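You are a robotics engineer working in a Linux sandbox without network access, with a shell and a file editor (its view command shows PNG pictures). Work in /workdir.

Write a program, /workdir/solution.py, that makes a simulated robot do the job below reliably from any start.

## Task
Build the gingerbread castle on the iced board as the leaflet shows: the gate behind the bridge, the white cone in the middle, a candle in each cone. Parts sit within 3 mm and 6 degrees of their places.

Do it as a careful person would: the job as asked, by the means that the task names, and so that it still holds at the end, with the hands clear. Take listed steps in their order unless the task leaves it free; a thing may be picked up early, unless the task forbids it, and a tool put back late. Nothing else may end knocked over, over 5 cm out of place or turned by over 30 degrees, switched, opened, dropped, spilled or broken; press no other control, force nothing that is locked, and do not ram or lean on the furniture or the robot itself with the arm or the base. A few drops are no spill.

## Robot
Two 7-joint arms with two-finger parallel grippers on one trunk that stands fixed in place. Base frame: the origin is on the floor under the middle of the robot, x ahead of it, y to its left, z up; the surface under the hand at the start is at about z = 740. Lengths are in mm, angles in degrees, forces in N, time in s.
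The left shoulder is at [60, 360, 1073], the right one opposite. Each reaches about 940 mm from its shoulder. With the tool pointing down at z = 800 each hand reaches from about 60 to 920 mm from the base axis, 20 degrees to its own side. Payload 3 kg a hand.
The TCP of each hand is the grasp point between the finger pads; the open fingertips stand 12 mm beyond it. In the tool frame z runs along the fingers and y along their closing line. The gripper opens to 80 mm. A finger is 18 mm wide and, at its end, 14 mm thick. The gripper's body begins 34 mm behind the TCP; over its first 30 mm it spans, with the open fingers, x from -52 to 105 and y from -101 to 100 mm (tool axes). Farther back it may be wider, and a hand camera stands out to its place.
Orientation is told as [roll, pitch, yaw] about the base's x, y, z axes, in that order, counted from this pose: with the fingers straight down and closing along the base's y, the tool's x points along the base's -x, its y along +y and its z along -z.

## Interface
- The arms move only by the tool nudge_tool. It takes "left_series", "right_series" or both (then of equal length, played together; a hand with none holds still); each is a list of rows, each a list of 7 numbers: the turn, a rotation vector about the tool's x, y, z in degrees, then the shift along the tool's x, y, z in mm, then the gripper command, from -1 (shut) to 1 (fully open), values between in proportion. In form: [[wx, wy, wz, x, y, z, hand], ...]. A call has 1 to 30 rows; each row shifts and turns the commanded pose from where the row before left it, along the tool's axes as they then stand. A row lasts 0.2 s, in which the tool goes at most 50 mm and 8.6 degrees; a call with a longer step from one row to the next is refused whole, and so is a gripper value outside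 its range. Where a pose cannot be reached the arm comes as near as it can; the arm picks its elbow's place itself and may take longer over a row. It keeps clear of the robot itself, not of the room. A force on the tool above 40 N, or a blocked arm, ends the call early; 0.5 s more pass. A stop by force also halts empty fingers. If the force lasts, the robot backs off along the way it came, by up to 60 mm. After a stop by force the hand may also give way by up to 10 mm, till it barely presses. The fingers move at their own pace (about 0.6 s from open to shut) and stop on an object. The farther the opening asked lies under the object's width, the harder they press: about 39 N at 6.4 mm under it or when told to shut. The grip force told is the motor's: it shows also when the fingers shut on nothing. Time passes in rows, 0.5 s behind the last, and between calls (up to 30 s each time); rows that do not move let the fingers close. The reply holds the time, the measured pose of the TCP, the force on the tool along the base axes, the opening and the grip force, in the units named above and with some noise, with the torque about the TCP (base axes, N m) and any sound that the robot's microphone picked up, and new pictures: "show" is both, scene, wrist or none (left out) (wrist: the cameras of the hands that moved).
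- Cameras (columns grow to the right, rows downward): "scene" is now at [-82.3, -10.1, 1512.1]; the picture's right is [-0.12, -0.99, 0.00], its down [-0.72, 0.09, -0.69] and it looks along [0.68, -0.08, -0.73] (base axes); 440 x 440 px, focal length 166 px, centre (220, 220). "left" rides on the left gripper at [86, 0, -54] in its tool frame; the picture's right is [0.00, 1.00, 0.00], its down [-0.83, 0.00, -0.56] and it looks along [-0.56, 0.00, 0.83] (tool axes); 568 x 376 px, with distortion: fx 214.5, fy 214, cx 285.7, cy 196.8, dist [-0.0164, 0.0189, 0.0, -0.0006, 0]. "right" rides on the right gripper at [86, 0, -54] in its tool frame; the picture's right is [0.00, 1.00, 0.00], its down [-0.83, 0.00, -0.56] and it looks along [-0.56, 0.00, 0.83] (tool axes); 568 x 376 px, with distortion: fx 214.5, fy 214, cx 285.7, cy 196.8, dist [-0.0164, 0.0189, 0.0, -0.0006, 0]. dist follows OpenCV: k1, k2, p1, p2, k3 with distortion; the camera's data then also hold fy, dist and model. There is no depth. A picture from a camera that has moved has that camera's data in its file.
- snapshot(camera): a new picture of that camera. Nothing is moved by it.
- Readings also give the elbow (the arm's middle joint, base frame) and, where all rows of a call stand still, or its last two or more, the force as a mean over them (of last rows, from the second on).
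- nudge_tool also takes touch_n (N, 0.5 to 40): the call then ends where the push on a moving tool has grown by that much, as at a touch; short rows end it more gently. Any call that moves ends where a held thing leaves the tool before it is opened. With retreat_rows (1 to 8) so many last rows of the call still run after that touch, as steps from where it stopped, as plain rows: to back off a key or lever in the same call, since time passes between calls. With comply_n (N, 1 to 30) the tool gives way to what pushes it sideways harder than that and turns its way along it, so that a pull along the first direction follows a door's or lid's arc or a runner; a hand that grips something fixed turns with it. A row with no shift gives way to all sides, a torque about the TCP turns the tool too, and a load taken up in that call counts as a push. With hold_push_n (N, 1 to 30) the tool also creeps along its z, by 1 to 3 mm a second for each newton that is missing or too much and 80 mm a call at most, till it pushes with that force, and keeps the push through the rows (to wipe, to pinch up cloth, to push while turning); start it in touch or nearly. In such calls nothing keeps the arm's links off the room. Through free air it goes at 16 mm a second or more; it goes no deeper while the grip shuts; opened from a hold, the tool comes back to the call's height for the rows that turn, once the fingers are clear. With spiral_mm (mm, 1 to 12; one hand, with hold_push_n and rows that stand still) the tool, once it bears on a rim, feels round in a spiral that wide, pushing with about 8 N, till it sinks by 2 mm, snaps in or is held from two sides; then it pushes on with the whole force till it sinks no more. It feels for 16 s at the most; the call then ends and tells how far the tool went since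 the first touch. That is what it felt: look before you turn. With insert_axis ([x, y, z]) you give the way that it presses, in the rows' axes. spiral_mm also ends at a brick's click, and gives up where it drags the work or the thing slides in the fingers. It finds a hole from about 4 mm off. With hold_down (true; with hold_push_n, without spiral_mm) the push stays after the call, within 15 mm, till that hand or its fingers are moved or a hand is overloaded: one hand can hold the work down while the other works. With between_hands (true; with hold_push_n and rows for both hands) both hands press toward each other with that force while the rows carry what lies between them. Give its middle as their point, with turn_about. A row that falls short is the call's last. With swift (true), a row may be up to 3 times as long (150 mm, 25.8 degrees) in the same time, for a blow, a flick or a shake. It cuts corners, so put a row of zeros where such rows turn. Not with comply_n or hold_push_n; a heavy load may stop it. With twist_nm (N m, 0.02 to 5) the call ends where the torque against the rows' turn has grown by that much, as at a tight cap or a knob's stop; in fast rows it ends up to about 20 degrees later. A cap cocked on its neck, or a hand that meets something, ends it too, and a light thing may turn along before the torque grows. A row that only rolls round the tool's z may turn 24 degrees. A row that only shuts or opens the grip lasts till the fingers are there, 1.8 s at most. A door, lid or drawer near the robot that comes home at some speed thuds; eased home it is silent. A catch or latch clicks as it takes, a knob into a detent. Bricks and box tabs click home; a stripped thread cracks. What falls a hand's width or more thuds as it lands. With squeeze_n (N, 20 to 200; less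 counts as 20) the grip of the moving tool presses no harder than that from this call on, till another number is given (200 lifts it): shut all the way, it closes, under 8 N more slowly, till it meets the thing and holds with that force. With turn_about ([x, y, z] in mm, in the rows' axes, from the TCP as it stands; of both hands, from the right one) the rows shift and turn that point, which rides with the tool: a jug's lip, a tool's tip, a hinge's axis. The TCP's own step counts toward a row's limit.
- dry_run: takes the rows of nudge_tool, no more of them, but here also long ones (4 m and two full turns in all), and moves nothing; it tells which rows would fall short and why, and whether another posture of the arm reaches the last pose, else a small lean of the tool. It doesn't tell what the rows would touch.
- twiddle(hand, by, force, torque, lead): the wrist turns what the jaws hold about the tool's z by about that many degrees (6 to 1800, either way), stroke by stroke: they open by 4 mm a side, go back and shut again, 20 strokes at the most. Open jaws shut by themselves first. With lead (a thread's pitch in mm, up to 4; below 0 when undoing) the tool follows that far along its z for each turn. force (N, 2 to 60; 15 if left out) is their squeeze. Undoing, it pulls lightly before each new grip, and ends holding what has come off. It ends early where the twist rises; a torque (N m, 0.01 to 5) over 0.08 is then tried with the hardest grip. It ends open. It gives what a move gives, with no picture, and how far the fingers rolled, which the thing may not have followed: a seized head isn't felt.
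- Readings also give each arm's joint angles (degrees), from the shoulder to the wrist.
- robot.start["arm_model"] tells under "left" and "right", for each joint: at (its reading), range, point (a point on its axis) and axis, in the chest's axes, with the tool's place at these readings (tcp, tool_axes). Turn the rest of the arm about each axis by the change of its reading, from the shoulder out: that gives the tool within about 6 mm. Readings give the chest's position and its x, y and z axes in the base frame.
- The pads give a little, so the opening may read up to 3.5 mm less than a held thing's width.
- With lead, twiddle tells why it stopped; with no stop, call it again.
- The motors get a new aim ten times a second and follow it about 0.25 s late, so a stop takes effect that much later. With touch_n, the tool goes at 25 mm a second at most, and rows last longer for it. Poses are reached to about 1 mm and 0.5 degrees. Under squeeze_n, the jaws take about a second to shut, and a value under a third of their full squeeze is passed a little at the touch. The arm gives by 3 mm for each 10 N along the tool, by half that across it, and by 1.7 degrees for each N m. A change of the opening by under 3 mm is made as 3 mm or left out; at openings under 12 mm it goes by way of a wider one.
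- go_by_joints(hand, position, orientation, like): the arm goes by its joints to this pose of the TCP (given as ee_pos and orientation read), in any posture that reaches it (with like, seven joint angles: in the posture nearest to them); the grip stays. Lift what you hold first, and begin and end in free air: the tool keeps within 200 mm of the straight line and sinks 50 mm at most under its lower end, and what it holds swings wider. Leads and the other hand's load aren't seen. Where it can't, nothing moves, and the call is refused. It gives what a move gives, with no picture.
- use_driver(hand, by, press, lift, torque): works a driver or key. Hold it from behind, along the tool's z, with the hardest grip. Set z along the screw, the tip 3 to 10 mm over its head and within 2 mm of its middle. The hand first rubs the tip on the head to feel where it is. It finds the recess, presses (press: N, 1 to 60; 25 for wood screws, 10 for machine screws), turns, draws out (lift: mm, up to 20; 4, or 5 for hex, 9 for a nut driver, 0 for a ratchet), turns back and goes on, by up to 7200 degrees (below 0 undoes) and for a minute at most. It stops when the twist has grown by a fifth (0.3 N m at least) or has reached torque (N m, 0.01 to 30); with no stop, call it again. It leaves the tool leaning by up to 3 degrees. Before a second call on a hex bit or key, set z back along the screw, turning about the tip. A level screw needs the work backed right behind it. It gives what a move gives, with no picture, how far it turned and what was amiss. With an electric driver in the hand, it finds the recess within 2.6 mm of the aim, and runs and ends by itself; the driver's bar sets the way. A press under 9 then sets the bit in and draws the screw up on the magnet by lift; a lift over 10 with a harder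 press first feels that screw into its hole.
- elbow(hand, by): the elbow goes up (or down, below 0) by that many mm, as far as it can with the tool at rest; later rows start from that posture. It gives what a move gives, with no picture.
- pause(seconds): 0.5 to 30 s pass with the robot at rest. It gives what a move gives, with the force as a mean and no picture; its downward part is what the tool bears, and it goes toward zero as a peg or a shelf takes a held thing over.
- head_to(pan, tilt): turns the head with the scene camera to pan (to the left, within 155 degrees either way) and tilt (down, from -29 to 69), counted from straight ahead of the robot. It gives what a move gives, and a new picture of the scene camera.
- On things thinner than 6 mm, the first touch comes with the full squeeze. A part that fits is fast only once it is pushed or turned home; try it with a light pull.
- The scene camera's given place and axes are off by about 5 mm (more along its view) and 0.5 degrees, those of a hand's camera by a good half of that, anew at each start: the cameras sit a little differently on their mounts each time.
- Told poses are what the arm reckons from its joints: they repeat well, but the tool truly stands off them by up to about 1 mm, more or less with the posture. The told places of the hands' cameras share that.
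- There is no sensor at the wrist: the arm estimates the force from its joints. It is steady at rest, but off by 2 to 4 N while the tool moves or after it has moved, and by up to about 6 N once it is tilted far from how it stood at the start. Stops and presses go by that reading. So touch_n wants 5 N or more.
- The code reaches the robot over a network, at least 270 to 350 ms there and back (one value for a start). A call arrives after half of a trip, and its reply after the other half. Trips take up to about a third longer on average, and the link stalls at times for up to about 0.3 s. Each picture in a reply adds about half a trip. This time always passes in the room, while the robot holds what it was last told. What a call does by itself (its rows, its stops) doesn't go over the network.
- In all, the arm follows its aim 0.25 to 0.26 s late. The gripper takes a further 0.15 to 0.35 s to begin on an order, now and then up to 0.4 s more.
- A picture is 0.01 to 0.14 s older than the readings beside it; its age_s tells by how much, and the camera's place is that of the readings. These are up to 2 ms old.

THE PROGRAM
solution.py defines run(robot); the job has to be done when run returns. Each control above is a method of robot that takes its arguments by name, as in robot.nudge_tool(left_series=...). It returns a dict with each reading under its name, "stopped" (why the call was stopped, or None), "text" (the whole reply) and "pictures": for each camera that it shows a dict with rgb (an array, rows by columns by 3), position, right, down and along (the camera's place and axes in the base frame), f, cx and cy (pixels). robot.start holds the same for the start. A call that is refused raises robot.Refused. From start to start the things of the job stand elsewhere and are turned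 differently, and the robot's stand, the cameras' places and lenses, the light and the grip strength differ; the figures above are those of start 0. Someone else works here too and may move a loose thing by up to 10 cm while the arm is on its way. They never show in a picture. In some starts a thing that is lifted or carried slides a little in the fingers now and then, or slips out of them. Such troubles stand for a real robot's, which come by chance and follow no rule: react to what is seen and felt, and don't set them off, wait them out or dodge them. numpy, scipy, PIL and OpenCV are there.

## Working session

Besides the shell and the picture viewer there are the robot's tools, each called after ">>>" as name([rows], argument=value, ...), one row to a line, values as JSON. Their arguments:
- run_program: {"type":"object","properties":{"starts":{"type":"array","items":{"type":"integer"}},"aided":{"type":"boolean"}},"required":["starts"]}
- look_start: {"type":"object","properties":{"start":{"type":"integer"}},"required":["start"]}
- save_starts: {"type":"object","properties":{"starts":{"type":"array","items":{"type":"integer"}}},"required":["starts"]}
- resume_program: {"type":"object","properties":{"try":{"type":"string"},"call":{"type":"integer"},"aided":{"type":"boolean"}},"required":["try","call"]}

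Start 0 reads:
clock: 0.0
left_ee_pos: [596.8, 305.6, 1024.2]
left_orientation: [0.0, 0.0, 0.0]
left_ft_force: [0.0, 0.0, 0.0]
left_ft_torque: [0.0, 0.0, 0.0]
left_opening: 79.9
left_grip_force: 0.2
left_joint angles: [5.6, 1.5, 0.2, 123.9, 0.0, 54.6, 5.8]
left_elbow: [150.0, 350.8, 1387.0]
right_ee_pos: [506.5, -137.7, 1033.7]
right_orientation: [0.0, 0.0, 0.1]
right_ft_force: [0.0, 0.0, 0.0]
right_ft_torque: [0.0, 0.0, 0.0]
right_opening: 79.9
right_grip_force: 0.1
right_joint angles: [21.1, -5.8, 5.3, 131.2, 0.7, 54.7, 25.9]
right_elbow: [102.9, -334.9, 1396.0]
chest position: [-0.0, -0.0, 1073.1]
chest axes: [[1.0, -0.0002, 0.0], [0.0002, 1.0, 0.0], [0.0, 0.0, 1.0]]
head pan, tilt: [-7.1, 46.7]
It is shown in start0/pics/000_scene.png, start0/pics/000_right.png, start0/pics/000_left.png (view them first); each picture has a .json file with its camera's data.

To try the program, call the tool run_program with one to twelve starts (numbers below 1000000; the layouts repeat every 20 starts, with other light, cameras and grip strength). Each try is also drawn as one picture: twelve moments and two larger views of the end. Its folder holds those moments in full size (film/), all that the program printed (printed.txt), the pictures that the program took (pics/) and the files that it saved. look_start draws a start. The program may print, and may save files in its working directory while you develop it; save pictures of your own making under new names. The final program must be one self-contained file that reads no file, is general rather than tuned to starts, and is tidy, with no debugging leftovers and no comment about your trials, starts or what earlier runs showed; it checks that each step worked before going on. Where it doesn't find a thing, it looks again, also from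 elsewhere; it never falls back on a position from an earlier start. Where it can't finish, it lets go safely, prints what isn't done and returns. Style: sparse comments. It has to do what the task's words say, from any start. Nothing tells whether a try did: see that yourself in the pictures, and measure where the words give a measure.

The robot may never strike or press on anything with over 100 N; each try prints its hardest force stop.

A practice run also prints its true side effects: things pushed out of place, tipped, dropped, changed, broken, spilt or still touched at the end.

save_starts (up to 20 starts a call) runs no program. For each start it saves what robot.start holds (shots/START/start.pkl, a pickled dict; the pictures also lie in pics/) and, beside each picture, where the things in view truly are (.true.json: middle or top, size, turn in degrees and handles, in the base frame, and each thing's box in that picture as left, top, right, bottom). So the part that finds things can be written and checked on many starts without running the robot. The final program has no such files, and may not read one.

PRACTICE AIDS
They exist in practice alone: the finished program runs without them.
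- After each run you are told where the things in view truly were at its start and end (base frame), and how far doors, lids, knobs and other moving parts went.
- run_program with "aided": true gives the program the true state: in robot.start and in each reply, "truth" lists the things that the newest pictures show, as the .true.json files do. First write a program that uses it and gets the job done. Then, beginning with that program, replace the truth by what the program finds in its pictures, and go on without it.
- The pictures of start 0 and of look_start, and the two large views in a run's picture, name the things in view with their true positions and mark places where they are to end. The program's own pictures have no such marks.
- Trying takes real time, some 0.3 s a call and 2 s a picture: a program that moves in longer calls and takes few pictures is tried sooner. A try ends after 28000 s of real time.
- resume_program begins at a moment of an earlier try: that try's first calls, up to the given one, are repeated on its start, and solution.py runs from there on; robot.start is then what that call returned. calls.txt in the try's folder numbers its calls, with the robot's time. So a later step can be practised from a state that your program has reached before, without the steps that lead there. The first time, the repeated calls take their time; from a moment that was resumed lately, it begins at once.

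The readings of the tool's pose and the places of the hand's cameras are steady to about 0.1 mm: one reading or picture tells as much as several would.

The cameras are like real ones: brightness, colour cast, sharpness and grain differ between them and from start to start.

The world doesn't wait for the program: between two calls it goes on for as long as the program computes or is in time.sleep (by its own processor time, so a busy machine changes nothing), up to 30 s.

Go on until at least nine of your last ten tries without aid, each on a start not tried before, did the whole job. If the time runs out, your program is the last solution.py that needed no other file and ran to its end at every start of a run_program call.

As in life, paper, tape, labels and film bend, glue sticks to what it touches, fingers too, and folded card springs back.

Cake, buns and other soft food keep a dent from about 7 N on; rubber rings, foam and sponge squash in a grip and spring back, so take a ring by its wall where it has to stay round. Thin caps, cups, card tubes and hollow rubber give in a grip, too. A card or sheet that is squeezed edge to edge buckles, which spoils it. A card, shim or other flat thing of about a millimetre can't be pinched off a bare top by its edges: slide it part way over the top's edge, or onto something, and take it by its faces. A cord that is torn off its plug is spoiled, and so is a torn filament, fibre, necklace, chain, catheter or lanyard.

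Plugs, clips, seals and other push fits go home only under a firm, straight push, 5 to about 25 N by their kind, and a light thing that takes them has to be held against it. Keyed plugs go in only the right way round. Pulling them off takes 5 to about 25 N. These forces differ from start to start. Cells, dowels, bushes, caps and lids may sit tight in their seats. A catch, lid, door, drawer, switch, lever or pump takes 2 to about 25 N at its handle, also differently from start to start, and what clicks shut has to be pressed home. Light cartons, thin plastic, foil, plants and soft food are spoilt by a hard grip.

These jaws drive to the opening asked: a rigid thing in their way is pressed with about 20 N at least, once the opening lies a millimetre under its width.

```bash
cd /workdir; ls -laR . | head -50; cat start0/pics/*.json; nproc; free -g; python3 -c "import cv2, scipy, numpy; print(cv2.__version__, scipy.__version__, numpy.__version__)"; python3 --version
```

```text
.:
total 16
drwxr-xr-x  4 agent agent 4096 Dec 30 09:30 .
drwxr-xr-x 22 root  root  4096 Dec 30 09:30 ..
drwxr-xr-x  2 agent agent 4096 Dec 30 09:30 pics
drwxr-xr-x  3 agent agent 4096 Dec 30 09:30 start0

./pics:
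total 8
drwxr-xr-x 2 agent agent 4096 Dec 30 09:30 .
drwxr-xr-x 4 agent agent 4096 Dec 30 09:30 ..

./start0:
total 12
drwxr-xr-x 3 agent agent 4096 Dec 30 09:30 .
drwxr-xr-x 4 agent agent 4096 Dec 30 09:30 ..
drwxr-xr-x 2 agent agent 4096 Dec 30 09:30 pics

./start0/pics:
total 996
drwxr-xr-x 2 agent agent   4096 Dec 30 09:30 .
drwxr-xr-x 3 agent agent   4096 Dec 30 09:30 ..
-rw-r--r-- 1 agent agent    269 Jan  1  1970 000_left.json
-rw-r--r-- 1 agent agent 307523 Jan  1  1970 000_left.png
-rw-r--r-- 1 agent agent    271 Jan  1  1970 000_right.json
-rw-r--r-- 1 agent agent 347300 Jan  1  1970 000_right.png
-rw-r--r-- 1 agent agent    195 Jan  1  1970 000_scene.json
-rw-r--r-- 1 agent agent 337382 Jan  1  1970 000_scene.png
{"position": [510.1, 305.9, 1078.0], "right": [-0.0011, 1.0, -0.0008], "down": [0.828, 0.0015, 0.5609], "along": [0.5609, -0.0001, -0.828], "f": 214.5, "cx": 285.7, "cy": 196.8, "fy": 214.0, "dist": [-0.0164, 0.0189, 0.0, -0.0006, 0], "model": "radial", "age_s": 0.093}{"position": [420.3, -139.2, 1088.5], "right": [-0.0027, 1.0, -0.0005], "down": [0.8281, 0.0024, 0.5605], "along": [0.5605, 0.0011, -0.8282], "f": 214.5, "cx": 285.7, "cy": 196.8, "fy": 214.0, "dist": [-0.0164, 0.0189, 0.0, -0.0006, 0], "model": "radial", "age_s": 0.096}{"position": [-82.3, -10.1, 1512.1], "right": [-0.1237, -0.9923, 0.0], "down": [-0.7218, 0.09, -0.6862], "along": [0.6809, -0.0849, -0.7274], "f": 165.6, "cx": 220.0, "cy": 220.0, "age_s": 0.072}2
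               total        used        free      shared  buff/cache   available
Mem:               3           0           3           0           0           3
Swap:              0           0           0
4.12.0 1.16.1 2.3.5
Python 3.13.15
```

View /workdir/start0/pics/000_scene.png

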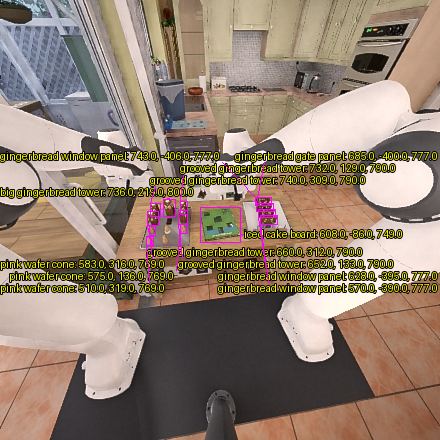

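View /workdir/start0/pics/000_right.png

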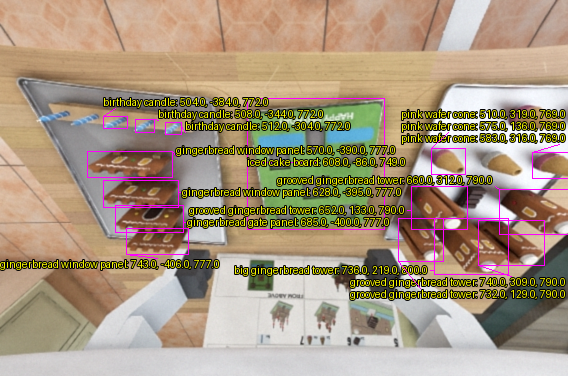

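View /workdir/start0/pics/000_left.png

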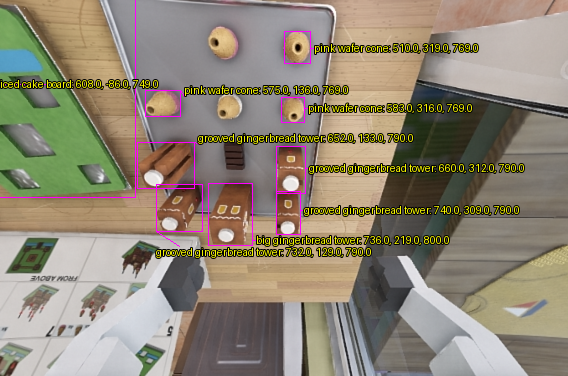

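>>> save_starts(starts=[0,1,2,3,4,5,6,7,8,9,10,11,12,13,14,15,16,17,18,19])

```text
shots/0: start.pkl, pics/000_scene.true.json, pics/000_right.true.json, pics/000_left.true.json
shots/1: start.pkl, pics/000_scene.true.json, pics/000_right.true.json, pics/000_left.true.json
shots/2: start.pkl, pics/000_scene.true.json, pics/000_right.true.json, pics/000_left.true.json
shots/3: start.pkl, pics/000_scene.true.json, pics/000_right.true.json, pics/000_left.true.json
shots/4: start.pkl, pics/000_scene.true.json, pics/000_right.true.json, pics/000_left.true.json
shots/5: start.pkl, pics/000_scene.true.json, pics/000_right.true.json, pics/000_left.true.json
shots/6: start.pkl, pics/000_scene.true.json, pics/000_right.true.json, pics/000_left.true.json
shots/7: start.pkl, pics/000_scene.true.json, pics/000_right.true.json, pics/000_left.true.json
shots/8: start.pkl, pics/000_scene.true.json, pics/000_right.true.json, pics/000_left.true.json
shots/9: start.pkl, pics/000_scene.true.json, pics/000_right.true.json, pics/000_left.true.json
shots/10: start.pkl, pics/000_scene.true.json, pics/000_right.true.json, pics/000_left.true.json
shots/11: start.pkl, pics/000_scene.true.json, pics/000_right.true.json, pics/000_left.true.json
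shots/12: start.pkl, pics/000_scene.true.json, pics/000_right.true.json, pics/000_left.true.json
shots/13: start.pkl, pics/000_scene.true.json, pics/000_right.true.json, pics/000_left.true.json
shots/14: start.pkl, pics/000_scene.true.json, pics/000_right.true.json, pics/000_left.true.json
shots/15: start.pkl, pics/000_scene.true.json, pics/000_right.true.json, pics/000_left.true.json
shots/16: start.pkl, pics/000_scene.true.json, pics/000_right.true.json, pics/000_left.true.json
shots/17: start.pkl, pics/000_scene.true.json, pics/000_right.true.json, pics/000_left.true.json
shots/18: start.pkl, pics/000_scene.true.json, pics/000_right.true.json, pics/000_left.true.json
shots/19: start.pkl, pics/000_scene.true.json, pics/000_right.true.json, pics/000_left.true.json
```

>>> look_start(start=1)

```text
clock: 0.0
left_ee_pos: [516.3, 235.3, 1071.8]
left_orientation: [0.0, 0.0, 0.0]
left_ft_force: [0.0, 0.0, 0.0]
left_ft_torque: [0.0, 0.0, 0.0]
left_opening: 80.0
left_grip_force: 0.2
left_joint angles: [8.8, -12.8, 6.2, 132.7, 1.6, 60.0, 14.0]
left_elbow: [69.1, 350.1, 1399.1]
right_ee_pos: [636.4, -265.6, 983.6]
right_orientation: [0.0, 0.0, 0.0]
right_ft_force: [0.0, 0.0, 0.0]
right_ft_torque: [0.0, 0.0, 0.0]
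right_opening: 80.0
right_grip_force: 0.0
right_joint angles: [4.4, 11.7, 5.1, 117.0, -1.3, 51.3, 10.2]
right_elbow: [203.1, -342.0, 1366.0]
chest position: [-0.1, 0.1, 1073.1]
chest axes: [[1.0, -0.0002, 0.0], [0.0002, 1.0, 0.0], [0.0, 0.0, 1.0]]
head pan, tilt: [-12.4, 41.4]
pictures: runs/002_start1/pics/000_scene.png, runs/002_start1/pics/000_right.png, runs/002_start1/pics/000_left.png
```

```bash
cd /workdir; ls -R shots/0 runs; python3 -c "
import json
for c in ['scene','right','left']:
    d=json.load(open(f'shots/0/pics/000_{c}.true.json'))
    print(c, type(d))
    for t in (d if isinstance(d,list) else d.items()): print('  ',t)
"
python3 -c "
import pickle
d=pickle.load(open('shots/0/start.pkl','rb'))
for k,v in d.items():
    if k=='pictures':
        for c,p in v.items(): print(c,{a:(b if a!='rgb' else b.shape) for a,b in p.items()})
    else: print(k,repr(v))
"
```

```text
runs:
002_start1

runs/002_start1:
pics

runs/002_start1/pics:
000_left.json
000_left.png
000_right.json
000_right.png
000_scene.json
000_scene.png

shots/0:
pics
start.pkl

shots/0/pics:
000_left.json
000_left.png
000_left.true.json
000_right.json
000_right.png
000_right.true.json
000_scene.json
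000_scene.png
000_scene.true.json
scene <class 'dict'>
   ('time_s', 0.0)
   ('things', [{'name': 'iced cake board', 'centre': [608.0, -86.0, 749.0], 'size': [208.0, 244.0, 18.0], 'yaw': -85.0, 'tilt': 0, 'foot_top_z': [740.0, 758.0], 'box': [200, 207, 240, 242]}, {'name': 'big gingerbread tower', 'centre': [736.0, 219.0, 800.0], 'size': [48.0, 48.0, 113.0], 'yaw': -93.0, 'tilt': 0, 'foot_top_z': [744.0, 857.0], 'box': [163, 199, 175, 216]}, {'name': 'grooved gingerbread tower', 'centre': [740.0, 309.0, 790.0], 'size': [36.0, 36.0, 93.0], 'yaw': -93.0, 'tilt': 0, 'foot_top_z': [744.0, 837.0], 'box': [150, 203, 160, 216]}, {'name': 'grooved gingerbread tower', 'centre': [732.0, 129.0, 790.0], 'size': [36.0, 36.0, 93.0], 'yaw': -93.0, 'tilt': 0, 'foot_top_z': [744.0, 837.0], 'box': [180, 201, 187, 214]}, {'name': 'grooved gingerbread tower', 'centre': [660.0, 312.0, 790.0], 'size': [36.0, 36.0, 93.0], 'yaw': -3.0, 'tilt': 0, 'foot_top_z': [744.0, 837.0], 'box': [147, 211, 158, 225]}, {'name': 'grooved gingerbread tower', 'centre': [652.0, 133.0, 790.0], 'size': [36.0, 36.0, 93.0], 'yaw': 87.0, 'tilt': 0, 'foot_top_z': [744.0, 837.0], 'box': [178, 210, 187, 224]}, {'name': 'gingerbread gate panel', 'centre': [685.0, -400.0, 777.0], 'size': [99.0, 6.0, 66.0], 'yaw': -95.0, 'tilt': 0, 'foot_top_z': [744.0, 810.0], 'box': [256, 203, 273, 211]}, {'name': 'gingerbread window panel', 'centre': [743.0, -406.0, 777.0], 'size': [99.0, 6.0, 66.0], 'yaw': -95.0, 'tilt': 0, 'foot_top_z': [744.0, 810.0], 'box': [255, 197, 271, 205]}, {'name': 'gingerbread window panel', 'centre': [628.0, -395.0, 777.0], 'size': [99.0, 6.0, 66.0], 'yaw': -95.0, 'tilt': 0, 'foot_top_z': [744.0, 810.0], 'box': [258, 209, 275, 217]}, {'name': 'gingerbread window panel', 'centre': [570.0, -390.0, 777.0], 'size':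 [99.0, 6.0, 66.0], 'yaw': -95.0, 'tilt': 0, 'foot_top_z': [744.0, 810.0], 'box': [260, 215, 277, 224]}, {'name': 'pink wafer cone', 'centre': [583.0, 316.0, 769.0], 'size': [32.0, 32.0, 50.0], 'yaw': -93.0, 'tilt': 0, 'foot_top_z': [744.0, 794.0], 'box': [149, 226, 155, 235]}, {'name': 'birthday candle', 'centre': [512.0, -304.0, 772.0], 'size': [6.0, 6.0, 56.0], 'yaw': -95.0, 'tilt': 0, 'foot_top_z': [744.0, 800.0]}, {'name': 'pink wafer cone', 'centre': [575.0, 136.0, 769.0], 'size': [32.0, 32.0, 50.0], 'yaw': -93.0, 'tilt': 0, 'foot_top_z': [744.0, 794.0], 'box': [180, 224, 186, 233]}, {'name': 'birthday candle', 'centre': [508.0, -344.0, 772.0], 'size': [6.0, 6.0, 56.0], 'yaw': -95.0, 'tilt': 0, 'foot_top_z': [744.0, 800.0]}, {'name': 'pink wafer cone', 'centre': [510.0, 319.0, 769.0], 'size': [32.0, 32.0, 50.0], 'yaw': -93.0, 'tilt': 0, 'foot_top_z': [744.0, 794.0], 'box': [146, 236, 153, 245]}, {'name': 'birthday candle', 'centre': [504.0, -384.0, 772.0], 'size': [6.0, 6.0, 56.0], 'yaw': -95.0, 'tilt': 0, 'foot_top_z': [744.0, 800.0]}])
right <class 'dict'>
   ('time_s', 0.0)
   ('things', [{'name': 'iced cake board', 'centre': [608.0, -86.0, 749.0], 'size': [208.0, 244.0, 18.0], 'yaw': -85.0, 'tilt': 0, 'foot_top_z': [740.0, 758.0], 'box': [247, 98, 384, 229]}, {'name': 'big gingerbread tower', 'centre': [736.0, 219.0, 800.0], 'size': [48.0, 48.0, 113.0], 'yaw': -93.0, 'tilt': 0, 'foot_top_z': [744.0, 857.0], 'box': [434, 218, 508, 274]}, {'name': 'grooved gingerbread tower', 'centre': [740.0, 309.0, 790.0], 'size': [36.0, 36.0, 93.0], 'yaw': -93.0, 'tilt': 0, 'foot_top_z': [744.0, 837.0], 'box': [478, 220, 544, 265]}, {'name': 'grooved gingerbread tower', 'centre': [732.0, 129.0, 790.0], 'size': [36.0, 36.0, 93.0], 'yaw': -93.0, 'tilt': 0, 'foot_top_z': [744.0,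 837.0], 'box': [398, 218, 443, 261]}, {'name': 'grooved gingerbread tower', 'centre': [660.0, 312.0, 790.0], 'size': [36.0, 36.0, 93.0], 'yaw': -3.0, 'tilt': 0, 'foot_top_z': [744.0, 837.0], 'box': [499, 189, 585, 234]}, {'name': 'grooved gingerbread tower', 'centre': [652.0, 133.0, 790.0], 'size': [36.0, 36.0, 93.0], 'yaw': 87.0, 'tilt': 0, 'foot_top_z': [744.0, 837.0], 'box': [411, 186, 467, 229]}, {'name': 'gingerbread gate panel', 'centre': [685.0, -400.0, 777.0], 'size': [99.0, 6.0, 66.0], 'yaw': -95.0, 'tilt': 0, 'foot_top_z': [744.0, 810.0], 'box': [115, 205, 183, 232]}, {'name': 'gingerbread window panel', 'centre': [743.0, -406.0, 777.0], 'size': [99.0, 6.0, 66.0], 'yaw': -95.0, 'tilt': 0, 'foot_top_z': [744.0, 810.0], 'box': [126, 228, 188, 254]}, {'name': 'gingerbread window panel', 'centre': [628.0, -395.0, 777.0], 'size': [99.0, 6.0, 66.0], 'yaw': -95.0, 'tilt': 0, 'foot_top_z': [744.0, 810.0], 'box': [103, 180, 178, 207]}, {'name': 'gingerbread window panel', 'centre': [570.0, -390.0, 777.0], 'size': [99.0, 6.0, 66.0], 'yaw': -95.0, 'tilt': 0, 'foot_top_z': [744.0, 810.0], 'box': [87, 151, 172, 177]}, {'name': 'pink wafer cone', 'centre': [583.0, 316.0, 769.0], 'size': [32.0, 32.0, 50.0], 'yaw': -93.0, 'tilt': 0, 'foot_top_z': [744.0, 794.0], 'box': [532, 152, 586, 178]}, {'name': 'birthday candle', 'centre': [512.0, -304.0, 772.0], 'size': [6.0, 6.0, 56.0], 'yaw': -95.0, 'tilt': 0, 'foot_top_z': [744.0, 800.0], 'box': [165, 122, 181, 134]}, {'name': 'pink wafer cone', 'centre': [575.0, 136.0, 769.0], 'size': [32.0, 32.0, 50.0], 'yaw': -93.0, 'tilt': 0, 'foot_top_z': [744.0, 794.0], 'box': [431, 148, 465, 174]}, {'name': 'birthday candle', 'centre': [508.0, -344.0, 772.0], 'size': [6.0, 6.0, 56.0], 'yaw': -95.0, 'tilt': 0, 'foot_top_z': [744.0, 800.0], 'box':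 [135, 119, 154, 132]}, {'name': 'pink wafer cone', 'centre': [510.0, 319.0, 769.0], 'size': [32.0, 32.0, 50.0], 'yaw': -93.0, 'tilt': 0, 'foot_top_z': [744.0, 794.0], 'box': [568, 105, 599, 131]}, {'name': 'birthday candle', 'centre': [504.0, -384.0, 772.0], 'size': [6.0, 6.0, 56.0], 'yaw': -95.0, 'tilt': 0, 'foot_top_z': [744.0, 800.0], 'box': [103, 116, 127, 128]}])
left <class 'dict'>
   ('time_s', 0.0)
   ('things', [{'name': 'iced cake board', 'centre': [608.0, -86.0, 749.0], 'size': [208.0, 244.0, 18.0], 'yaw': -85.0, 'tilt': 0, 'foot_top_z': [740.0, 758.0], 'box': [-41, -3, 135, 197]}, {'name': 'big gingerbread tower', 'centre': [736.0, 219.0, 800.0], 'size': [48.0, 48.0, 113.0], 'yaw': -93.0, 'tilt': 0, 'foot_top_z': [744.0, 857.0], 'box': [208, 183, 252, 245]}, {'name': 'grooved gingerbread tower', 'centre': [740.0, 309.0, 790.0], 'size': [36.0, 36.0, 93.0], 'yaw': -93.0, 'tilt': 0, 'foot_top_z': [744.0, 837.0], 'box': [276, 191, 300, 234]}, {'name': 'grooved gingerbread tower', 'centre': [732.0, 129.0, 790.0], 'size': [36.0, 36.0, 93.0], 'yaw': -93.0, 'tilt': 0, 'foot_top_z': [744.0, 837.0], 'box': [156, 184, 202, 231]}, {'name': 'grooved gingerbread tower', 'centre': [660.0, 312.0, 790.0], 'size': [36.0, 36.0, 93.0], 'yaw': -3.0, 'tilt': 0, 'foot_top_z': [744.0, 837.0], 'box': [276, 146, 305, 193]}, {'name': 'grooved gingerbread tower', 'centre': [652.0, 133.0, 790.0], 'size': [36.0, 36.0, 93.0], 'yaw': 87.0, 'tilt': 0, 'foot_top_z': [744.0, 837.0], 'box': [137, 142, 194, 188]}, {'name': 'gingerbread gate panel', 'centre': [685.0, -400.0, 777.0], 'size': [99.0, 6.0, 66.0], 'yaw': -95.0, 'tilt': 0, 'foot_top_z': [744.0, 810.0]}, {'name': 'gingerbread window panel', 'centre': [743.0, -406.0, 777.0], 'size': [99.0, 6.0, 66.0], 'yaw': -95.0, 'tilt': 0, 'foot_top_z':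 [744.0, 810.0]}, {'name': 'gingerbread window panel', 'centre': [628.0, -395.0, 777.0], 'size': [99.0, 6.0, 66.0], 'yaw': -95.0, 'tilt': 0, 'foot_top_z': [744.0, 810.0]}, {'name': 'gingerbread window panel', 'centre': [570.0, -390.0, 777.0], 'size': [99.0, 6.0, 66.0], 'yaw': -95.0, 'tilt': 0, 'foot_top_z': [744.0, 810.0]}, {'name': 'pink wafer cone', 'centre': [583.0, 316.0, 769.0], 'size': [32.0, 32.0, 50.0], 'yaw': -93.0, 'tilt': 0, 'foot_top_z': [744.0, 794.0], 'box': [281, 97, 304, 122]}, {'name': 'birthday candle', 'centre': [512.0, -304.0, 772.0], 'size': [6.0, 6.0, 56.0], 'yaw': -95.0, 'tilt': 0, 'foot_top_z': [744.0, 800.0]}, {'name': 'pink wafer cone', 'centre': [575.0, 136.0, 769.0], 'size': [32.0, 32.0, 50.0], 'yaw': -93.0, 'tilt': 0, 'foot_top_z': [744.0, 794.0], 'box': [145, 90, 180, 116]}, {'name': 'birthday candle', 'centre': [508.0, -344.0, 772.0], 'size': [6.0, 6.0, 56.0], 'yaw': -95.0, 'tilt': 0, 'foot_top_z': [744.0, 800.0]}, {'name': 'pink wafer cone', 'centre': [510.0, 319.0, 769.0], 'size': [32.0, 32.0, 50.0], 'yaw': -93.0, 'tilt': 0, 'foot_top_z': [744.0, 794.0], 'box': [284, 31, 310, 63]}, {'name': 'birthday candle', 'centre': [504.0, -384.0, 772.0], 'size': [6.0, 6.0, 56.0], 'yaw': -95.0, 'tilt': 0, 'foot_top_z': [744.0, 800.0]}])
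stopped None
text 'clock: 0.0\nleft_ee_pos: [596.8, 305.6, 1024.2]\nleft_orientation: [0.0, 0.0, 0.0]\nleft_ft_force: [0.0, 0.0, 0.0]\nleft_ft_torque: [0.0, 0.0, 0.0]\nleft_opening: 79.9\nleft_grip_force: 0.2\nleft_joint angles: [5.6, 1.5, 0.2, 123.9, 0.0, 54.6, 5.8]\nleft_elbow: [150.0, 350.8, 1387.0]\nright_ee_pos: [506.5, -137.7, 1033.7]\nright_orientation: [0.0, 0.0, 0.1]\nright_ft_force: [0.0, 0.0, 0.0]\nright_ft_torque: [0.0, 0.0, 0.0]\nright_opening: 79.9\nright_grip_force: 0.1\nright_joint angles: [21.1, -5.8, 5.3, 131.2, 0.7, 54.7, 25.9]\nright_elbow: [102.9, -334.9, 1396.0]\nchest position: [-0.0, -0.0, 1073.1]\nchest axes: [[1.0, -0.0002, 0.0], [0.0002, 1.0, 0.0], [0.0, 0.0, 1.0]]\nhead pan, tilt: [-7.1, 46.7]'
clock 0.0
left_ee_pos [596.8, 305.6, 1024.2]
left_orientation [0.0, 0.0, 0.0]
left_ft_force [0.0, 0.0, 0.0]
left_ft_torque [0.0, 0.0, 0.0]
left_opening 79.9
left_grip_force 0.2
left_joint angles [5.6, 1.5, 0.2, 123.9, 0.0, 54.6, 5.8]
left_elbow [150.0, 350.8, 1387.0]
right_ee_pos [506.5, -137.7, 1033.7]
right_orientation [0.0, 0.0, 0.1]
right_ft_force [0.0, 0.0, 0.0]
right_ft_torque [0.0, 0.0, 0.0]
right_opening 79.9
right_grip_force 0.1
right_joint angles [21.1, -5.8, 5.3, 131.2, 0.7, 54.7, 25.9]
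right_elbow [102.9, -334.9, 1396.0]
chest position [-0.0, -0.0, 1073.1]
chest axes [[1.0, -0.0002, 0.0], [0.0002, 1.0, 0.0], [0.0, 0.0, 1.0]]
head pan, tilt [-7.1, 46.7]
scene {'position': array([ -82.3,  -10.1, 1512.1]), 'right': array([-0.1237, -0.9923,  0.    ]), 'down': array([-0.7218,  0.09  , -0.6862]), 'along': array([ 0.6809, -0.0849, -0.7274]), 'f': 165.6, 'cx': 220.0, 'cy': 220.0, 'age_s': 0.072, 'rgb': (440, 440, 3)}
right {'position': array([ 420.3, -139.2, 1088.5]), 'right': array([-2.7e-03,  1.0e+00, -5.0e-04]), 'down': array([0.8281, 0.0024, 0.5605]), 'along': array([ 0.5605,  0.0011, -0.8282]), 'f': 214.5, 'cx': 285.7, 'cy': 196.8, 'fy': 214.0, 'dist': array([-0.0164,  0.0189,  0.    , -0.0006,  0.    ]), 'model': 'radial', 'age_s': 0.096, 'rgb': (376, 568, 3)}
left {'position': array([ 510.1,  305.9, 1078. ]), 'right': array([-1.1e-03,  1.0e+00, -8.0e-04]), 'down': array([0.828 , 0.0015, 0.5609]), 'along': array([ 5.609e-01, -1.000e-04, -8.280e-01]), 'f': 214.5, 'cx': 285.7, 'cy': 196.8, 'fy': 214.0, 'dist': array([-0.0164,  0.0189,  0.    , -0.0006,  0.    ]), 'model': 'radial', 'age_s': 0.093, 'rgb': (376, 568, 3)}
arm_model {'left': {'at': [5.57, 1.52, 0.22, 123.9, 0.02, 54.61, 5.76], 'range': [[-164.0, 164.0], [-99.0, 99.0], [-164.0, 164.0], [6.0, 174.0], [-164.0, 164.0], [-33.0, 179.0], [-209.0, 119.0]], 'point': [[60.0, 360.0, 0.0], [60.0, 360.0, 0.0], [68.3, 359.2, 315.9], [150.4, 350.9, 313.7], [509.3, 314.4, 158.4], [509.3, 314.4, 158.4], [596.8, 305.5, 51.4]], 'axis': [[0.0, 0.0, -1.0], [0.0971, 0.9953, 0.0], [-0.0264, 0.0026, -0.9997], [0.101, 0.9949, -0.0001], [-0.8108, 0.0823, 0.5795], [0.1008, 0.9949, -0.0004], [0.0004, 0.0003, 1.0]], 'slides': [False, False, False, False, False, False, False], 'tcp': [596.8, 305.5, -48.6], 'tool_axes': [[-1.0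, 0.0004, 0.0004], [0.0004, 1.0, -0.0003], [-0.0004, -0.0003, -1.0]]}, 'right': {'at': [21.07, -5.84, 5.32, 131.2, 0.67, 54.66, 25.91], 'range': [[-164.0, 164.0], [-99.0, 99.0], [-164.0, 164.0], [6.0, 174.0], [-164.0, 164.0], [-33.0, 179.0], [-209.0, 119.0]], 'point': [[60.0, -360.0, 0.0], [60.0, -360.0, 0.0], [30.0, -371.6, 314.4], [103.5, -335.0, 322.7], [427.5, -176.1, 167.6], [427.5, -176.1, 167.6], [506.5, -137.6, 60.6]], 'axis': [[0.0, 0.0, 1.0], [-0.3596, 0.9331, 0.0], [-0.0949, -0.0366, 0.9948], [-0.444, 0.896, -0.0094], [0.7329, 0.3572, -0.579], [-0.438, 0.899, 0.0001], [-0.0008, -0.0002, -1.0]], 'slides': [False, False, False, False, False, False, False], 'tcp': [506.4, -137.6, -39.4], 'tool_axes': [[-1.0, -0.0012, 0.0008], [-0.0012, 1.0, -0.0002], [-0.0008, -0.0002, -1.0]]}}
```

View /workdir/runs/002_start1/pics/000_scene.png

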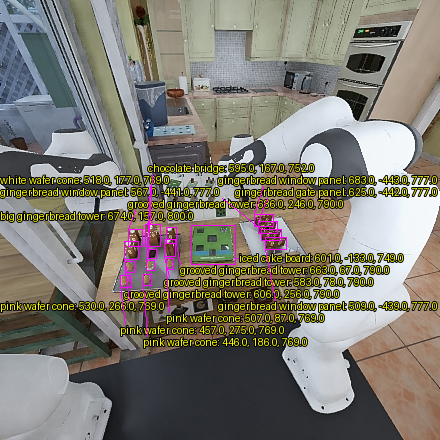

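View /workdir/runs/002_start1/pics/000_right.png

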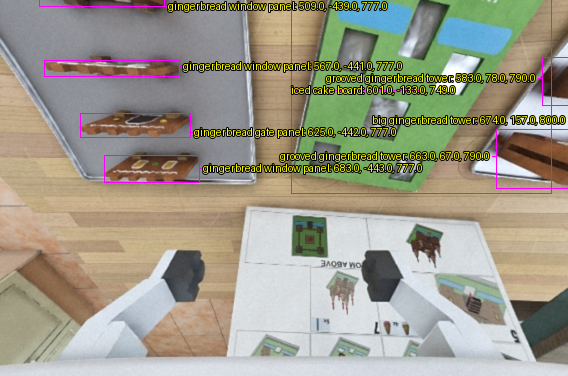

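View /workdir/runs/002_start1/pics/000_left.png

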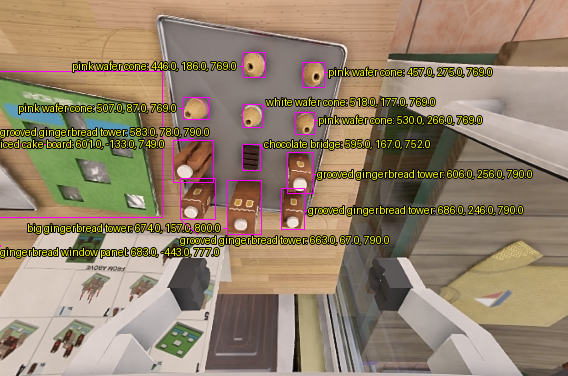

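```bash
cd /workdir; mkdir -p dev; cat > dev/tab.py <<'E'
import json,pickle,numpy as np
for s in range(20):
    T={}
    for c in ['scene','right','left']:
        d=json.load(open(f'shots/{s}/pics/000_{c}.true.json'))
        for t in d['things']: T[(t['name'],tuple(t['centre']))]=t
    st=pickle.load(open(f'shots/{s}/start.pkl','rb'))
    print('==',s,st['left_ee_pos'],st['right_ee_pos'],st['left_orientation'],st['head pan, tilt'],st['chest position'])
    for k,t in sorted(T.items()):
        if s<4 or 'board' in k[0] or 'big' in k[0] or 'gate' in k[0]: print('   ',t['name'],t['centre'],t['size'],t['yaw'],t['foot_top_z'],{a:b for a,b in t.items() if a not in('name','centre','size','yaw','foot_top_z','box','tilt')})
E
python3 dev/tab.py
python3 - <<'E'
from PIL import Image
W=Image.new('RGB',(5*400,4*260))
for s in range(20):
    im=Image.open(f'/workdir/shots/{s}/pics/000_scene.png').crop((120,150,320,280)).resize((400,260),Image.LANCZOS)
    W.paste(im,(s%5*400,s//5*260))
W.save('/workdir/dev/m.png')
E
```

```text
== 0 [596.8, 305.6, 1024.2] [506.5, -137.7, 1033.7] [0.0, 0.0, 0.0] [-7.1, 46.7] [-0.0, -0.0, 1073.1]
    big gingerbread tower [736.0, 219.0, 800.0] [48.0, 48.0, 113.0] -93.0 [744.0, 857.0] {}
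    birthday candle [504.0, -384.0, 772.0] [6.0, 6.0, 56.0] -95.0 [744.0, 800.0] {}
    birthday candle [508.0, -344.0, 772.0] [6.0, 6.0, 56.0] -95.0 [744.0, 800.0] {}
    birthday candle [512.0, -304.0, 772.0] [6.0, 6.0, 56.0] -95.0 [744.0, 800.0] {}
    gingerbread gate panel [685.0, -400.0, 777.0] [99.0, 6.0, 66.0] -95.0 [744.0, 810.0] {}
    gingerbread window panel [570.0, -390.0, 777.0] [99.0, 6.0, 66.0] -95.0 [744.0, 810.0] {}
    gingerbread window panel [628.0, -395.0, 777.0] [99.0, 6.0, 66.0] -95.0 [744.0, 810.0] {}
    gingerbread window panel [743.0, -406.0, 777.0] [99.0, 6.0, 66.0] -95.0 [744.0, 810.0] {}
    grooved gingerbread tower [652.0, 133.0, 790.0] [36.0, 36.0, 93.0] 87.0 [744.0, 837.0] {}
    grooved gingerbread tower [660.0, 312.0, 790.0] [36.0, 36.0, 93.0] -3.0 [744.0, 837.0] {}
    grooved gingerbread tower [732.0, 129.0, 790.0] [36.0, 36.0, 93.0] -93.0 [744.0, 837.0] {}
    grooved gingerbread tower [740.0, 309.0, 790.0] [36.0, 36.0, 93.0] -93.0 [744.0, 837.0] {}
    iced cake board [608.0, -86.0, 749.0] [208.0, 244.0, 18.0] -85.0 [740.0, 758.0] {}
    pink wafer cone [510.0, 319.0, 769.0] [32.0, 32.0, 50.0] -93.0 [744.0, 794.0] {}
    pink wafer cone [575.0, 136.0, 769.0] [32.0, 32.0, 50.0] -93.0 [744.0, 794.0] {}
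    pink wafer cone [583.0, 316.0, 769.0] [32.0, 32.0, 50.0] -93.0 [744.0, 794.0] {}
== 1 [516.3, 235.3, 1071.8] [636.4, -265.6, 983.6] [0.0, 0.0, 0.0] [-12.4, 41.4] [-0.1, 0.1, 1073.1]
    big gingerbread tower [674.0, 157.0, 800.0] [48.0, 48.0, 113.0] -97.0 [744.0, 857.0] {}
    chocolate bridge [595.0, 167.0, 752.0] [30.0, 44.0, 17.0] -97.0 [744.0, 761.0] {}
    gingerbread gate panel [625.0, -442.0, 777.0] [99.0, 6.0, 66.0] -91.0 [744.0, 810.0] {}
    gingerbread window panel [509.0, -439.0, 777.0] [99.0, 6.0, 66.0] -91.0 [744.0, 810.0] {}
    gingerbread window panel [567.0, -441.0, 777.0] [99.0, 6.0, 66.0] -91.0 [744.0, 810.0] {}
    gingerbread window panel [683.0, -443.0, 777.0] [99.0, 6.0, 66.0] -91.0 [744.0, 810.0] {}
    grooved gingerbread tower [583.0, 78.0, 790.0] [36.0, 36.0, 93.0] 83.0 [744.0, 837.0] {}
    grooved gingerbread tower [606.0, 256.0, 790.0] [36.0, 36.0, 93.0] -7.0 [744.0, 837.0] {}
    grooved gingerbread tower [663.0, 67.0, 790.0] [36.0, 36.0, 93.0] -97.0 [744.0, 837.0] {}
    grooved gingerbread tower [686.0, 246.0, 790.0] [36.0, 36.0, 93.0] -97.0 [744.0, 837.0] {}
    iced cake board [601.0, -133.0, 749.0] [208.0, 244.0, 18.0] -100.0 [740.0, 758.0] {}
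    pink wafer cone [446.0, 186.0, 769.0] [32.0, 32.0, 50.0] -97.0 [744.0, 794.0] {}
    pink wafer cone [457.0, 275.0, 769.0] [32.0, 32.0, 50.0] -97.0 [744.0, 794.0] {}
    pink wafer cone [507.0, 87.0, 769.0] [32.0, 32.0, 50.0] -97.0 [744.0, 794.0] {}
    pink wafer cone [530.0, 266.0, 769.0] [32.0, 32.0, 50.0] -97.0 [744.0, 794.0] {}
    white wafer cone [518.0, 177.0, 769.0] [32.0, 32.0, 50.0] -97.0 [744.0, 794.0] {}
== 2 [551.9, 379.7, 1068.4] [517.2, -168.9, 1054.5] [0.0, 0.0, 0.0] [-1.0, 53.1] [-0.1, 0.0, 1073.0]
    big gingerbread tower [725.0, 267.0, 800.0] [48.0, 48.0, 113.0] -93.0 [744.0, 857.0] {}
    birthday candle [481.0, -312.0, 772.0] [6.0, 6.0, 56.0] -90.0 [744.0, 800.0] {}
    birthday candle [481.0, -272.0, 772.0] [6.0, 6.0, 56.0] -90.0 [744.0, 800.0] {}
    birthday candle [481.0, -232.0, 772.0] [6.0, 6.0, 56.0] -90.0 [744.0, 800.0] {}
    gingerbread gate panel [663.0, -311.0, 777.0] [99.0, 6.0, 66.0] -90.0 [744.0, 810.0] {}
    gingerbread window panel [547.0, -312.0, 777.0] [99.0, 6.0, 66.0] -90.0 [744.0, 810.0] {}
    gingerbread window panel [605.0, -311.0, 777.0] [99.0, 6.0, 66.0] -90.0 [744.0, 810.0] {}
    gingerbread window panel [721.0, -310.0, 777.0] [99.0, 6.0, 66.0] -90.0 [744.0, 810.0] {}
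    grooved gingerbread tower [641.0, 180.0, 790.0] [36.0, 36.0, 93.0] 87.0 [744.0, 837.0] {}
    grooved gingerbread tower [649.0, 360.0, 790.0] [36.0, 36.0, 93.0] -3.0 [744.0, 837.0] {}
    grooved gingerbread tower [720.0, 177.0, 790.0] [36.0, 36.0, 93.0] -93.0 [744.0, 837.0] {}
    grooved gingerbread tower [729.0, 356.0, 790.0] [36.0, 36.0, 93.0] -93.0 [744.0, 837.0] {}
    iced cake board [648.0, -26.0, 749.0] [208.0, 244.0, 18.0] -94.0 [740.0, 758.0] {}
    pink wafer cone [499.0, 367.0, 769.0] [32.0, 32.0, 50.0] -93.0 [744.0, 794.0] {}
    pink wafer cone [564.0, 184.0, 769.0] [32.0, 32.0, 50.0] -93.0 [744.0, 794.0] {}
    pink wafer cone [572.0, 364.0, 769.0] [32.0, 32.0, 50.0] -93.0 [744.0, 794.0] {}
== 3 [509.5, 270.2, 1053.4] [537.0, -179.1, 999.7] [0.1, 0.0, -0.1] [-5.7, 48.8] [-0.0, 0.0, 1073.1]
    big gingerbread tower [678.0, 227.0, 800.0] [48.0, 48.0, 113.0] -87.0 [744.0, 857.0] {}
    birthday candle [446.0, -400.0, 772.0] [6.0, 6.0, 56.0] -98.0 [744.0, 800.0] {}
    birthday candle [452.0, -361.0, 772.0] [6.0, 6.0, 56.0] -98.0 [744.0, 800.0] {}
    birthday candle [457.0, -321.0, 772.0] [6.0, 6.0, 56.0] -98.0 [744.0, 800.0] {}
    gingerbread gate panel [626.0, -425.0, 777.0] [99.0, 6.0, 66.0] -98.0 [744.0, 810.0] {}
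    gingerbread window panel [511.0, -409.0, 777.0] [99.0, 6.0, 66.0] -98.0 [744.0, 810.0] {}
    gingerbread window panel [569.0, -417.0, 777.0] [99.0, 6.0, 66.0] -98.0 [744.0, 810.0] {}
    gingerbread window panel [684.0, -433.0, 777.0] [99.0, 6.0, 66.0] -98.0 [744.0, 810.0] {}
    grooved gingerbread tower [594.0, 313.0, 790.0] [36.0, 36.0, 93.0] 3.0 [744.0, 837.0] {}
    grooved gingerbread tower [602.0, 133.0, 790.0] [36.0, 36.0, 93.0] 93.0 [744.0, 837.0] {}
    grooved gingerbread tower [674.0, 316.0, 790.0] [36.0, 36.0, 93.0] -87.0 [744.0, 837.0] {}
    grooved gingerbread tower [682.0, 137.0, 790.0] [36.0, 36.0, 93.0] -87.0 [744.0, 837.0] {}
    iced cake board [612.0, -91.0, 749.0] [208.0, 244.0, 18.0] -170.0 [740.0, 758.0] {}
    pink wafer cone [444.0, 306.0, 769.0] [32.0, 32.0, 50.0] -87.0 [744.0, 794.0] {}
    pink wafer cone [517.0, 309.0, 769.0] [32.0, 32.0, 50.0] -87.0 [744.0, 794.0] {}
    pink wafer cone [525.0, 129.0, 769.0] [32.0, 32.0, 50.0] -87.0 [744.0, 794.0] {}
== 4 [547.8, 338.1, 1067.3] [553.2, -167.7, 1080.2] [0.0, 0.0, -0.1] [-0.6, 53.3] [-0.0, 0.0, 1072.9]
    big gingerbread tower [732.0, 243.0, 800.0] [48.0, 48.0, 113.0] -93.0 [744.0, 857.0] {}
    gingerbread gate panel [671.0, -378.0, 777.0] [99.0, 6.0, 66.0] -89.0 [744.0, 810.0] {}
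    iced cake board [627.0, -92.0, 749.0] [208.0, 244.0, 18.0] -83.0 [740.0, 758.0] {}
== 5 [483.0, 230.2, 1077.0] [651.4, -214.2, 998.6] [0.0, 0.0, 0.0] [-7.2, 46.6] [-0.1, 0.1, 1073.0]
    big gingerbread tower [725.0, 188.0, 800.0] [48.0, 48.0, 113.0] -83.0 [744.0, 857.0] {}
    gingerbread gate panel [691.0, -430.0, 777.0] [99.0, 6.0, 66.0] -88.0 [744.0, 810.0] {}
    iced cake board [616.0, -130.0, 749.0] [208.0, 244.0, 18.0] -84.0 [740.0, 758.0] {}
== 6 [469.3, 307.6, 1015.2] [577.7, -150.7, 1087.7] [0.0, -0.2, 0.0] [-4.0, 45.5] [-0.1, -0.1, 1073.0]
    big gingerbread tower [637.0, 297.0, 800.0] [48.0, 48.0, 113.0] -87.0 [744.0, 857.0] {}
    gingerbread gate panel [594.0, -412.0, 777.0] [99.0, 6.0, 66.0] -93.0 [744.0, 810.0] {}
    iced cake board [548.0, -28.0, 749.0] [208.0, 244.0, 18.0] -105.0 [740.0, 758.0] {}
== 7 [544.8, 254.7, 1088.2] [578.7, -217.1, 1055.5] [0.0, 0.0, 0.0] [-7.6, 57.7] [-0.3, 0.0, 1072.9]
    big gingerbread tower [664.0, 235.0, 800.0] [48.0, 48.0, 113.0] -90.0 [744.0, 857.0] {}
    gingerbread gate panel [648.0, -419.0, 777.0] [99.0, 6.0, 66.0] -91.0 [744.0, 810.0] {}
    iced cake board [595.0, -95.0, 749.0] [208.0, 244.0, 18.0] -92.0 [740.0, 758.0] {}
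== 8 [523.4, 428.8, 1017.3] [506.1, -93.3, 1000.9] [0.2, 0.0, -0.1] [-2.3, 36.2] [-0.2, 0.0, 1073.1]
    big gingerbread tower [668.0, 282.0, 800.0] [48.0, 48.0, 113.0] -90.0 [744.0, 857.0] {}
    gingerbread gate panel [613.0, -297.0, 777.0] [99.0, 6.0, 66.0] -92.0 [744.0, 810.0] {}
    iced cake board [595.0, -15.0, 749.0] [208.0, 244.0, 18.0] -96.0 [740.0, 758.0] {}
== 9 [547.7, 328.6, 1040.5] [535.2, -96.5, 993.6] [0.0, -0.1, -0.1] [1.5, 50.0] [0.1, -0.2, 1073.2]
    big gingerbread tower [673.0, 290.0, 800.0] [48.0, 48.0, 113.0] -87.0 [744.0, 857.0] {}
    gingerbread gate panel [679.0, -374.0, 777.0] [99.0, 6.0, 66.0] -88.0 [744.0, 810.0] {}
    iced cake board [603.0, -8.0, 749.0] [208.0, 244.0, 18.0] -93.0 [740.0, 758.0] {}
== 10 [468.7, 291.5, 1081.3] [408.0, -47.0, 1054.2] [0.0, 0.0, 0.0] [-0.3, 46.6] [-0.1, -0.0, 1072.9]
    big gingerbread tower [728.0, 289.0, 800.0] [48.0, 48.0, 113.0] -99.0 [744.0, 857.0] {}
    gingerbread gate panel [690.0, -351.0, 777.0] [99.0, 6.0, 66.0] -88.0 [744.0, 810.0] {}
    iced cake board [626.0, -12.0, 749.0] [208.0, 244.0, 18.0] -90.0 [740.0, 758.0] {}
== 11 [617.8, 247.7, 1018.6] [608.3, -220.8, 1015.6] [0.0, 0.0, 0.0] [-6.0, 48.6] [0.1, 0.1, 1072.9]
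    big gingerbread tower [672.0, 211.0, 800.0] [48.0, 48.0, 113.0] -88.0 [744.0, 857.0] {}
    gingerbread gate panel [620.0, -405.0, 777.0] [99.0, 6.0, 66.0] -94.0 [744.0, 810.0] {}
    iced cake board [602.0, -86.0, 749.0] [208.0, 244.0, 18.0] -101.0 [740.0, 758.0] {}
== 12 [543.0, 395.4, 1079.9] [482.6, -51.2, 983.5] [0.0, 0.0, 0.0] [8.6, 45.9] [-0.1, 0.1, 1072.9]
    big gingerbread tower [671.0, 332.0, 800.0] [48.0, 48.0, 113.0] -87.0 [744.0, 857.0] {}
    gingerbread gate panel [633.0, -268.0, 777.0] [99.0, 6.0, 66.0] -92.0 [744.0, 810.0] {}
    iced cake board [589.0, 13.0, 749.0] [208.0, 244.0, 18.0] -83.0 [740.0, 758.0] {}
== 13 [561.9, 383.8, 1065.0] [538.0, -126.8, 1026.0] [0.0, 0.0, 0.0] [-5.9, 48.5] [-0.0, 0.0, 1073.1]
    big gingerbread tower [735.0, 248.0, 800.0] [48.0, 48.0, 113.0] -92.0 [744.0, 857.0] {}
    gingerbread gate panel [677.0, -361.0, 777.0] [99.0, 6.0, 66.0] -91.0 [744.0, 810.0] {}
    iced cake board [624.0, -33.0, 749.0] [208.0, 244.0, 18.0] -96.0 [740.0, 758.0] {}
== 14 [613.8, 222.9, 1035.8] [593.0, -371.3, 1074.5] [0.0, 0.0, 0.0] [-11.3, 43.4] [0.0, -0.0, 1073.1]
    big gingerbread tower [769.0, 117.0, 800.0] [48.0, 48.0, 113.0] -92.0 [744.0, 857.0] {}
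    gingerbread gate panel [720.0, -490.0, 777.0] [99.0, 6.0, 66.0] -91.0 [744.0, 810.0] {}
    iced cake board [713.0, -189.0, 749.0] [208.0, 244.0, 18.0] -83.0 [740.0, 758.0] {}
== 15 [517.4, 255.1, 1045.5] [558.6, -246.1, 1079.6] [0.0, 0.0, 0.0] [-2.0, 39.9] [-0.0, -0.3, 1073.0]
    big gingerbread tower [742.0, 240.0, 800.0] [48.0, 48.0, 113.0] -87.0 [744.0, 857.0] {}
    gingerbread gate panel [723.0, -422.0, 777.0] [99.0, 6.0, 66.0] -90.0 [744.0, 810.0] {}
    iced cake board [639.0, -81.0, 749.0] [208.0, 244.0, 18.0] -101.0 [740.0, 758.0] {}
== 16 [480.3, 402.5, 1066.4] [662.2, -121.1, 1026.0] [0.0, -0.1, 0.0] [2.1, 56.5] [0.1, 0.0, 1073.1]
    big gingerbread tower [647.0, 354.0, 800.0] [48.0, 48.0, 113.0] -90.0 [744.0, 857.0] {}
    gingerbread gate panel [578.0, -274.0, 777.0] [99.0, 6.0, 66.0] -87.0 [744.0, 810.0] {}
    iced cake board [500.0, 10.0, 749.0] [208.0, 244.0, 18.0] -85.0 [740.0, 758.0] {}
== 17 [520.1, 301.1, 985.1] [601.5, -230.8, 1019.6] [0.0, 0.0, 0.0] [-8.3, 46.9] [0.1, -0.1, 1072.9]
    big gingerbread tower [820.0, 212.0, 800.0] [48.0, 48.0, 113.0] -88.0 [744.0, 857.0] {}
    gingerbread gate panel [768.0, -432.0, 777.0] [99.0, 6.0, 66.0] -89.0 [744.0, 810.0] {}
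    iced cake board [709.0, -93.0, 749.0] [208.0, 244.0, 18.0] -83.0 [740.0, 758.0] {}
== 18 [487.8, 244.0, 1034.0] [673.2, -172.8, 1034.7] [0.0, 0.0, 0.0] [-1.3, 42.6] [0.0, 0.1, 1073.1]
    big gingerbread tower [721.0, 230.0, 800.0] [48.0, 48.0, 113.0] -84.0 [744.0, 857.0] {}
    gingerbread gate panel [679.0, -370.0, 777.0] [99.0, 6.0, 66.0] -91.0 [744.0, 810.0] {}
    iced cake board [629.0, -83.0, 749.0] [208.0, 244.0, 18.0] -79.0 [740.0, 758.0] {}
== 19 [444.1, 412.0, 1055.7] [407.8, -48.1, 1056.3] [0.0, 0.1, 0.0] [10.8, 53.1] [0.0, -0.1, 1073.0]
    big gingerbread tower [734.0, 398.0, 800.0] [48.0, 48.0, 113.0] -88.0 [744.0, 857.0] {}
    gingerbread gate panel [689.0, -236.0, 777.0] [99.0, 6.0, 66.0] -94.0 [744.0, 810.0] {}
    iced cake board [613.0, 76.0, 749.0] [208.0, 244.0, 18.0] -103.0 [740.0, 758.0] {}
```

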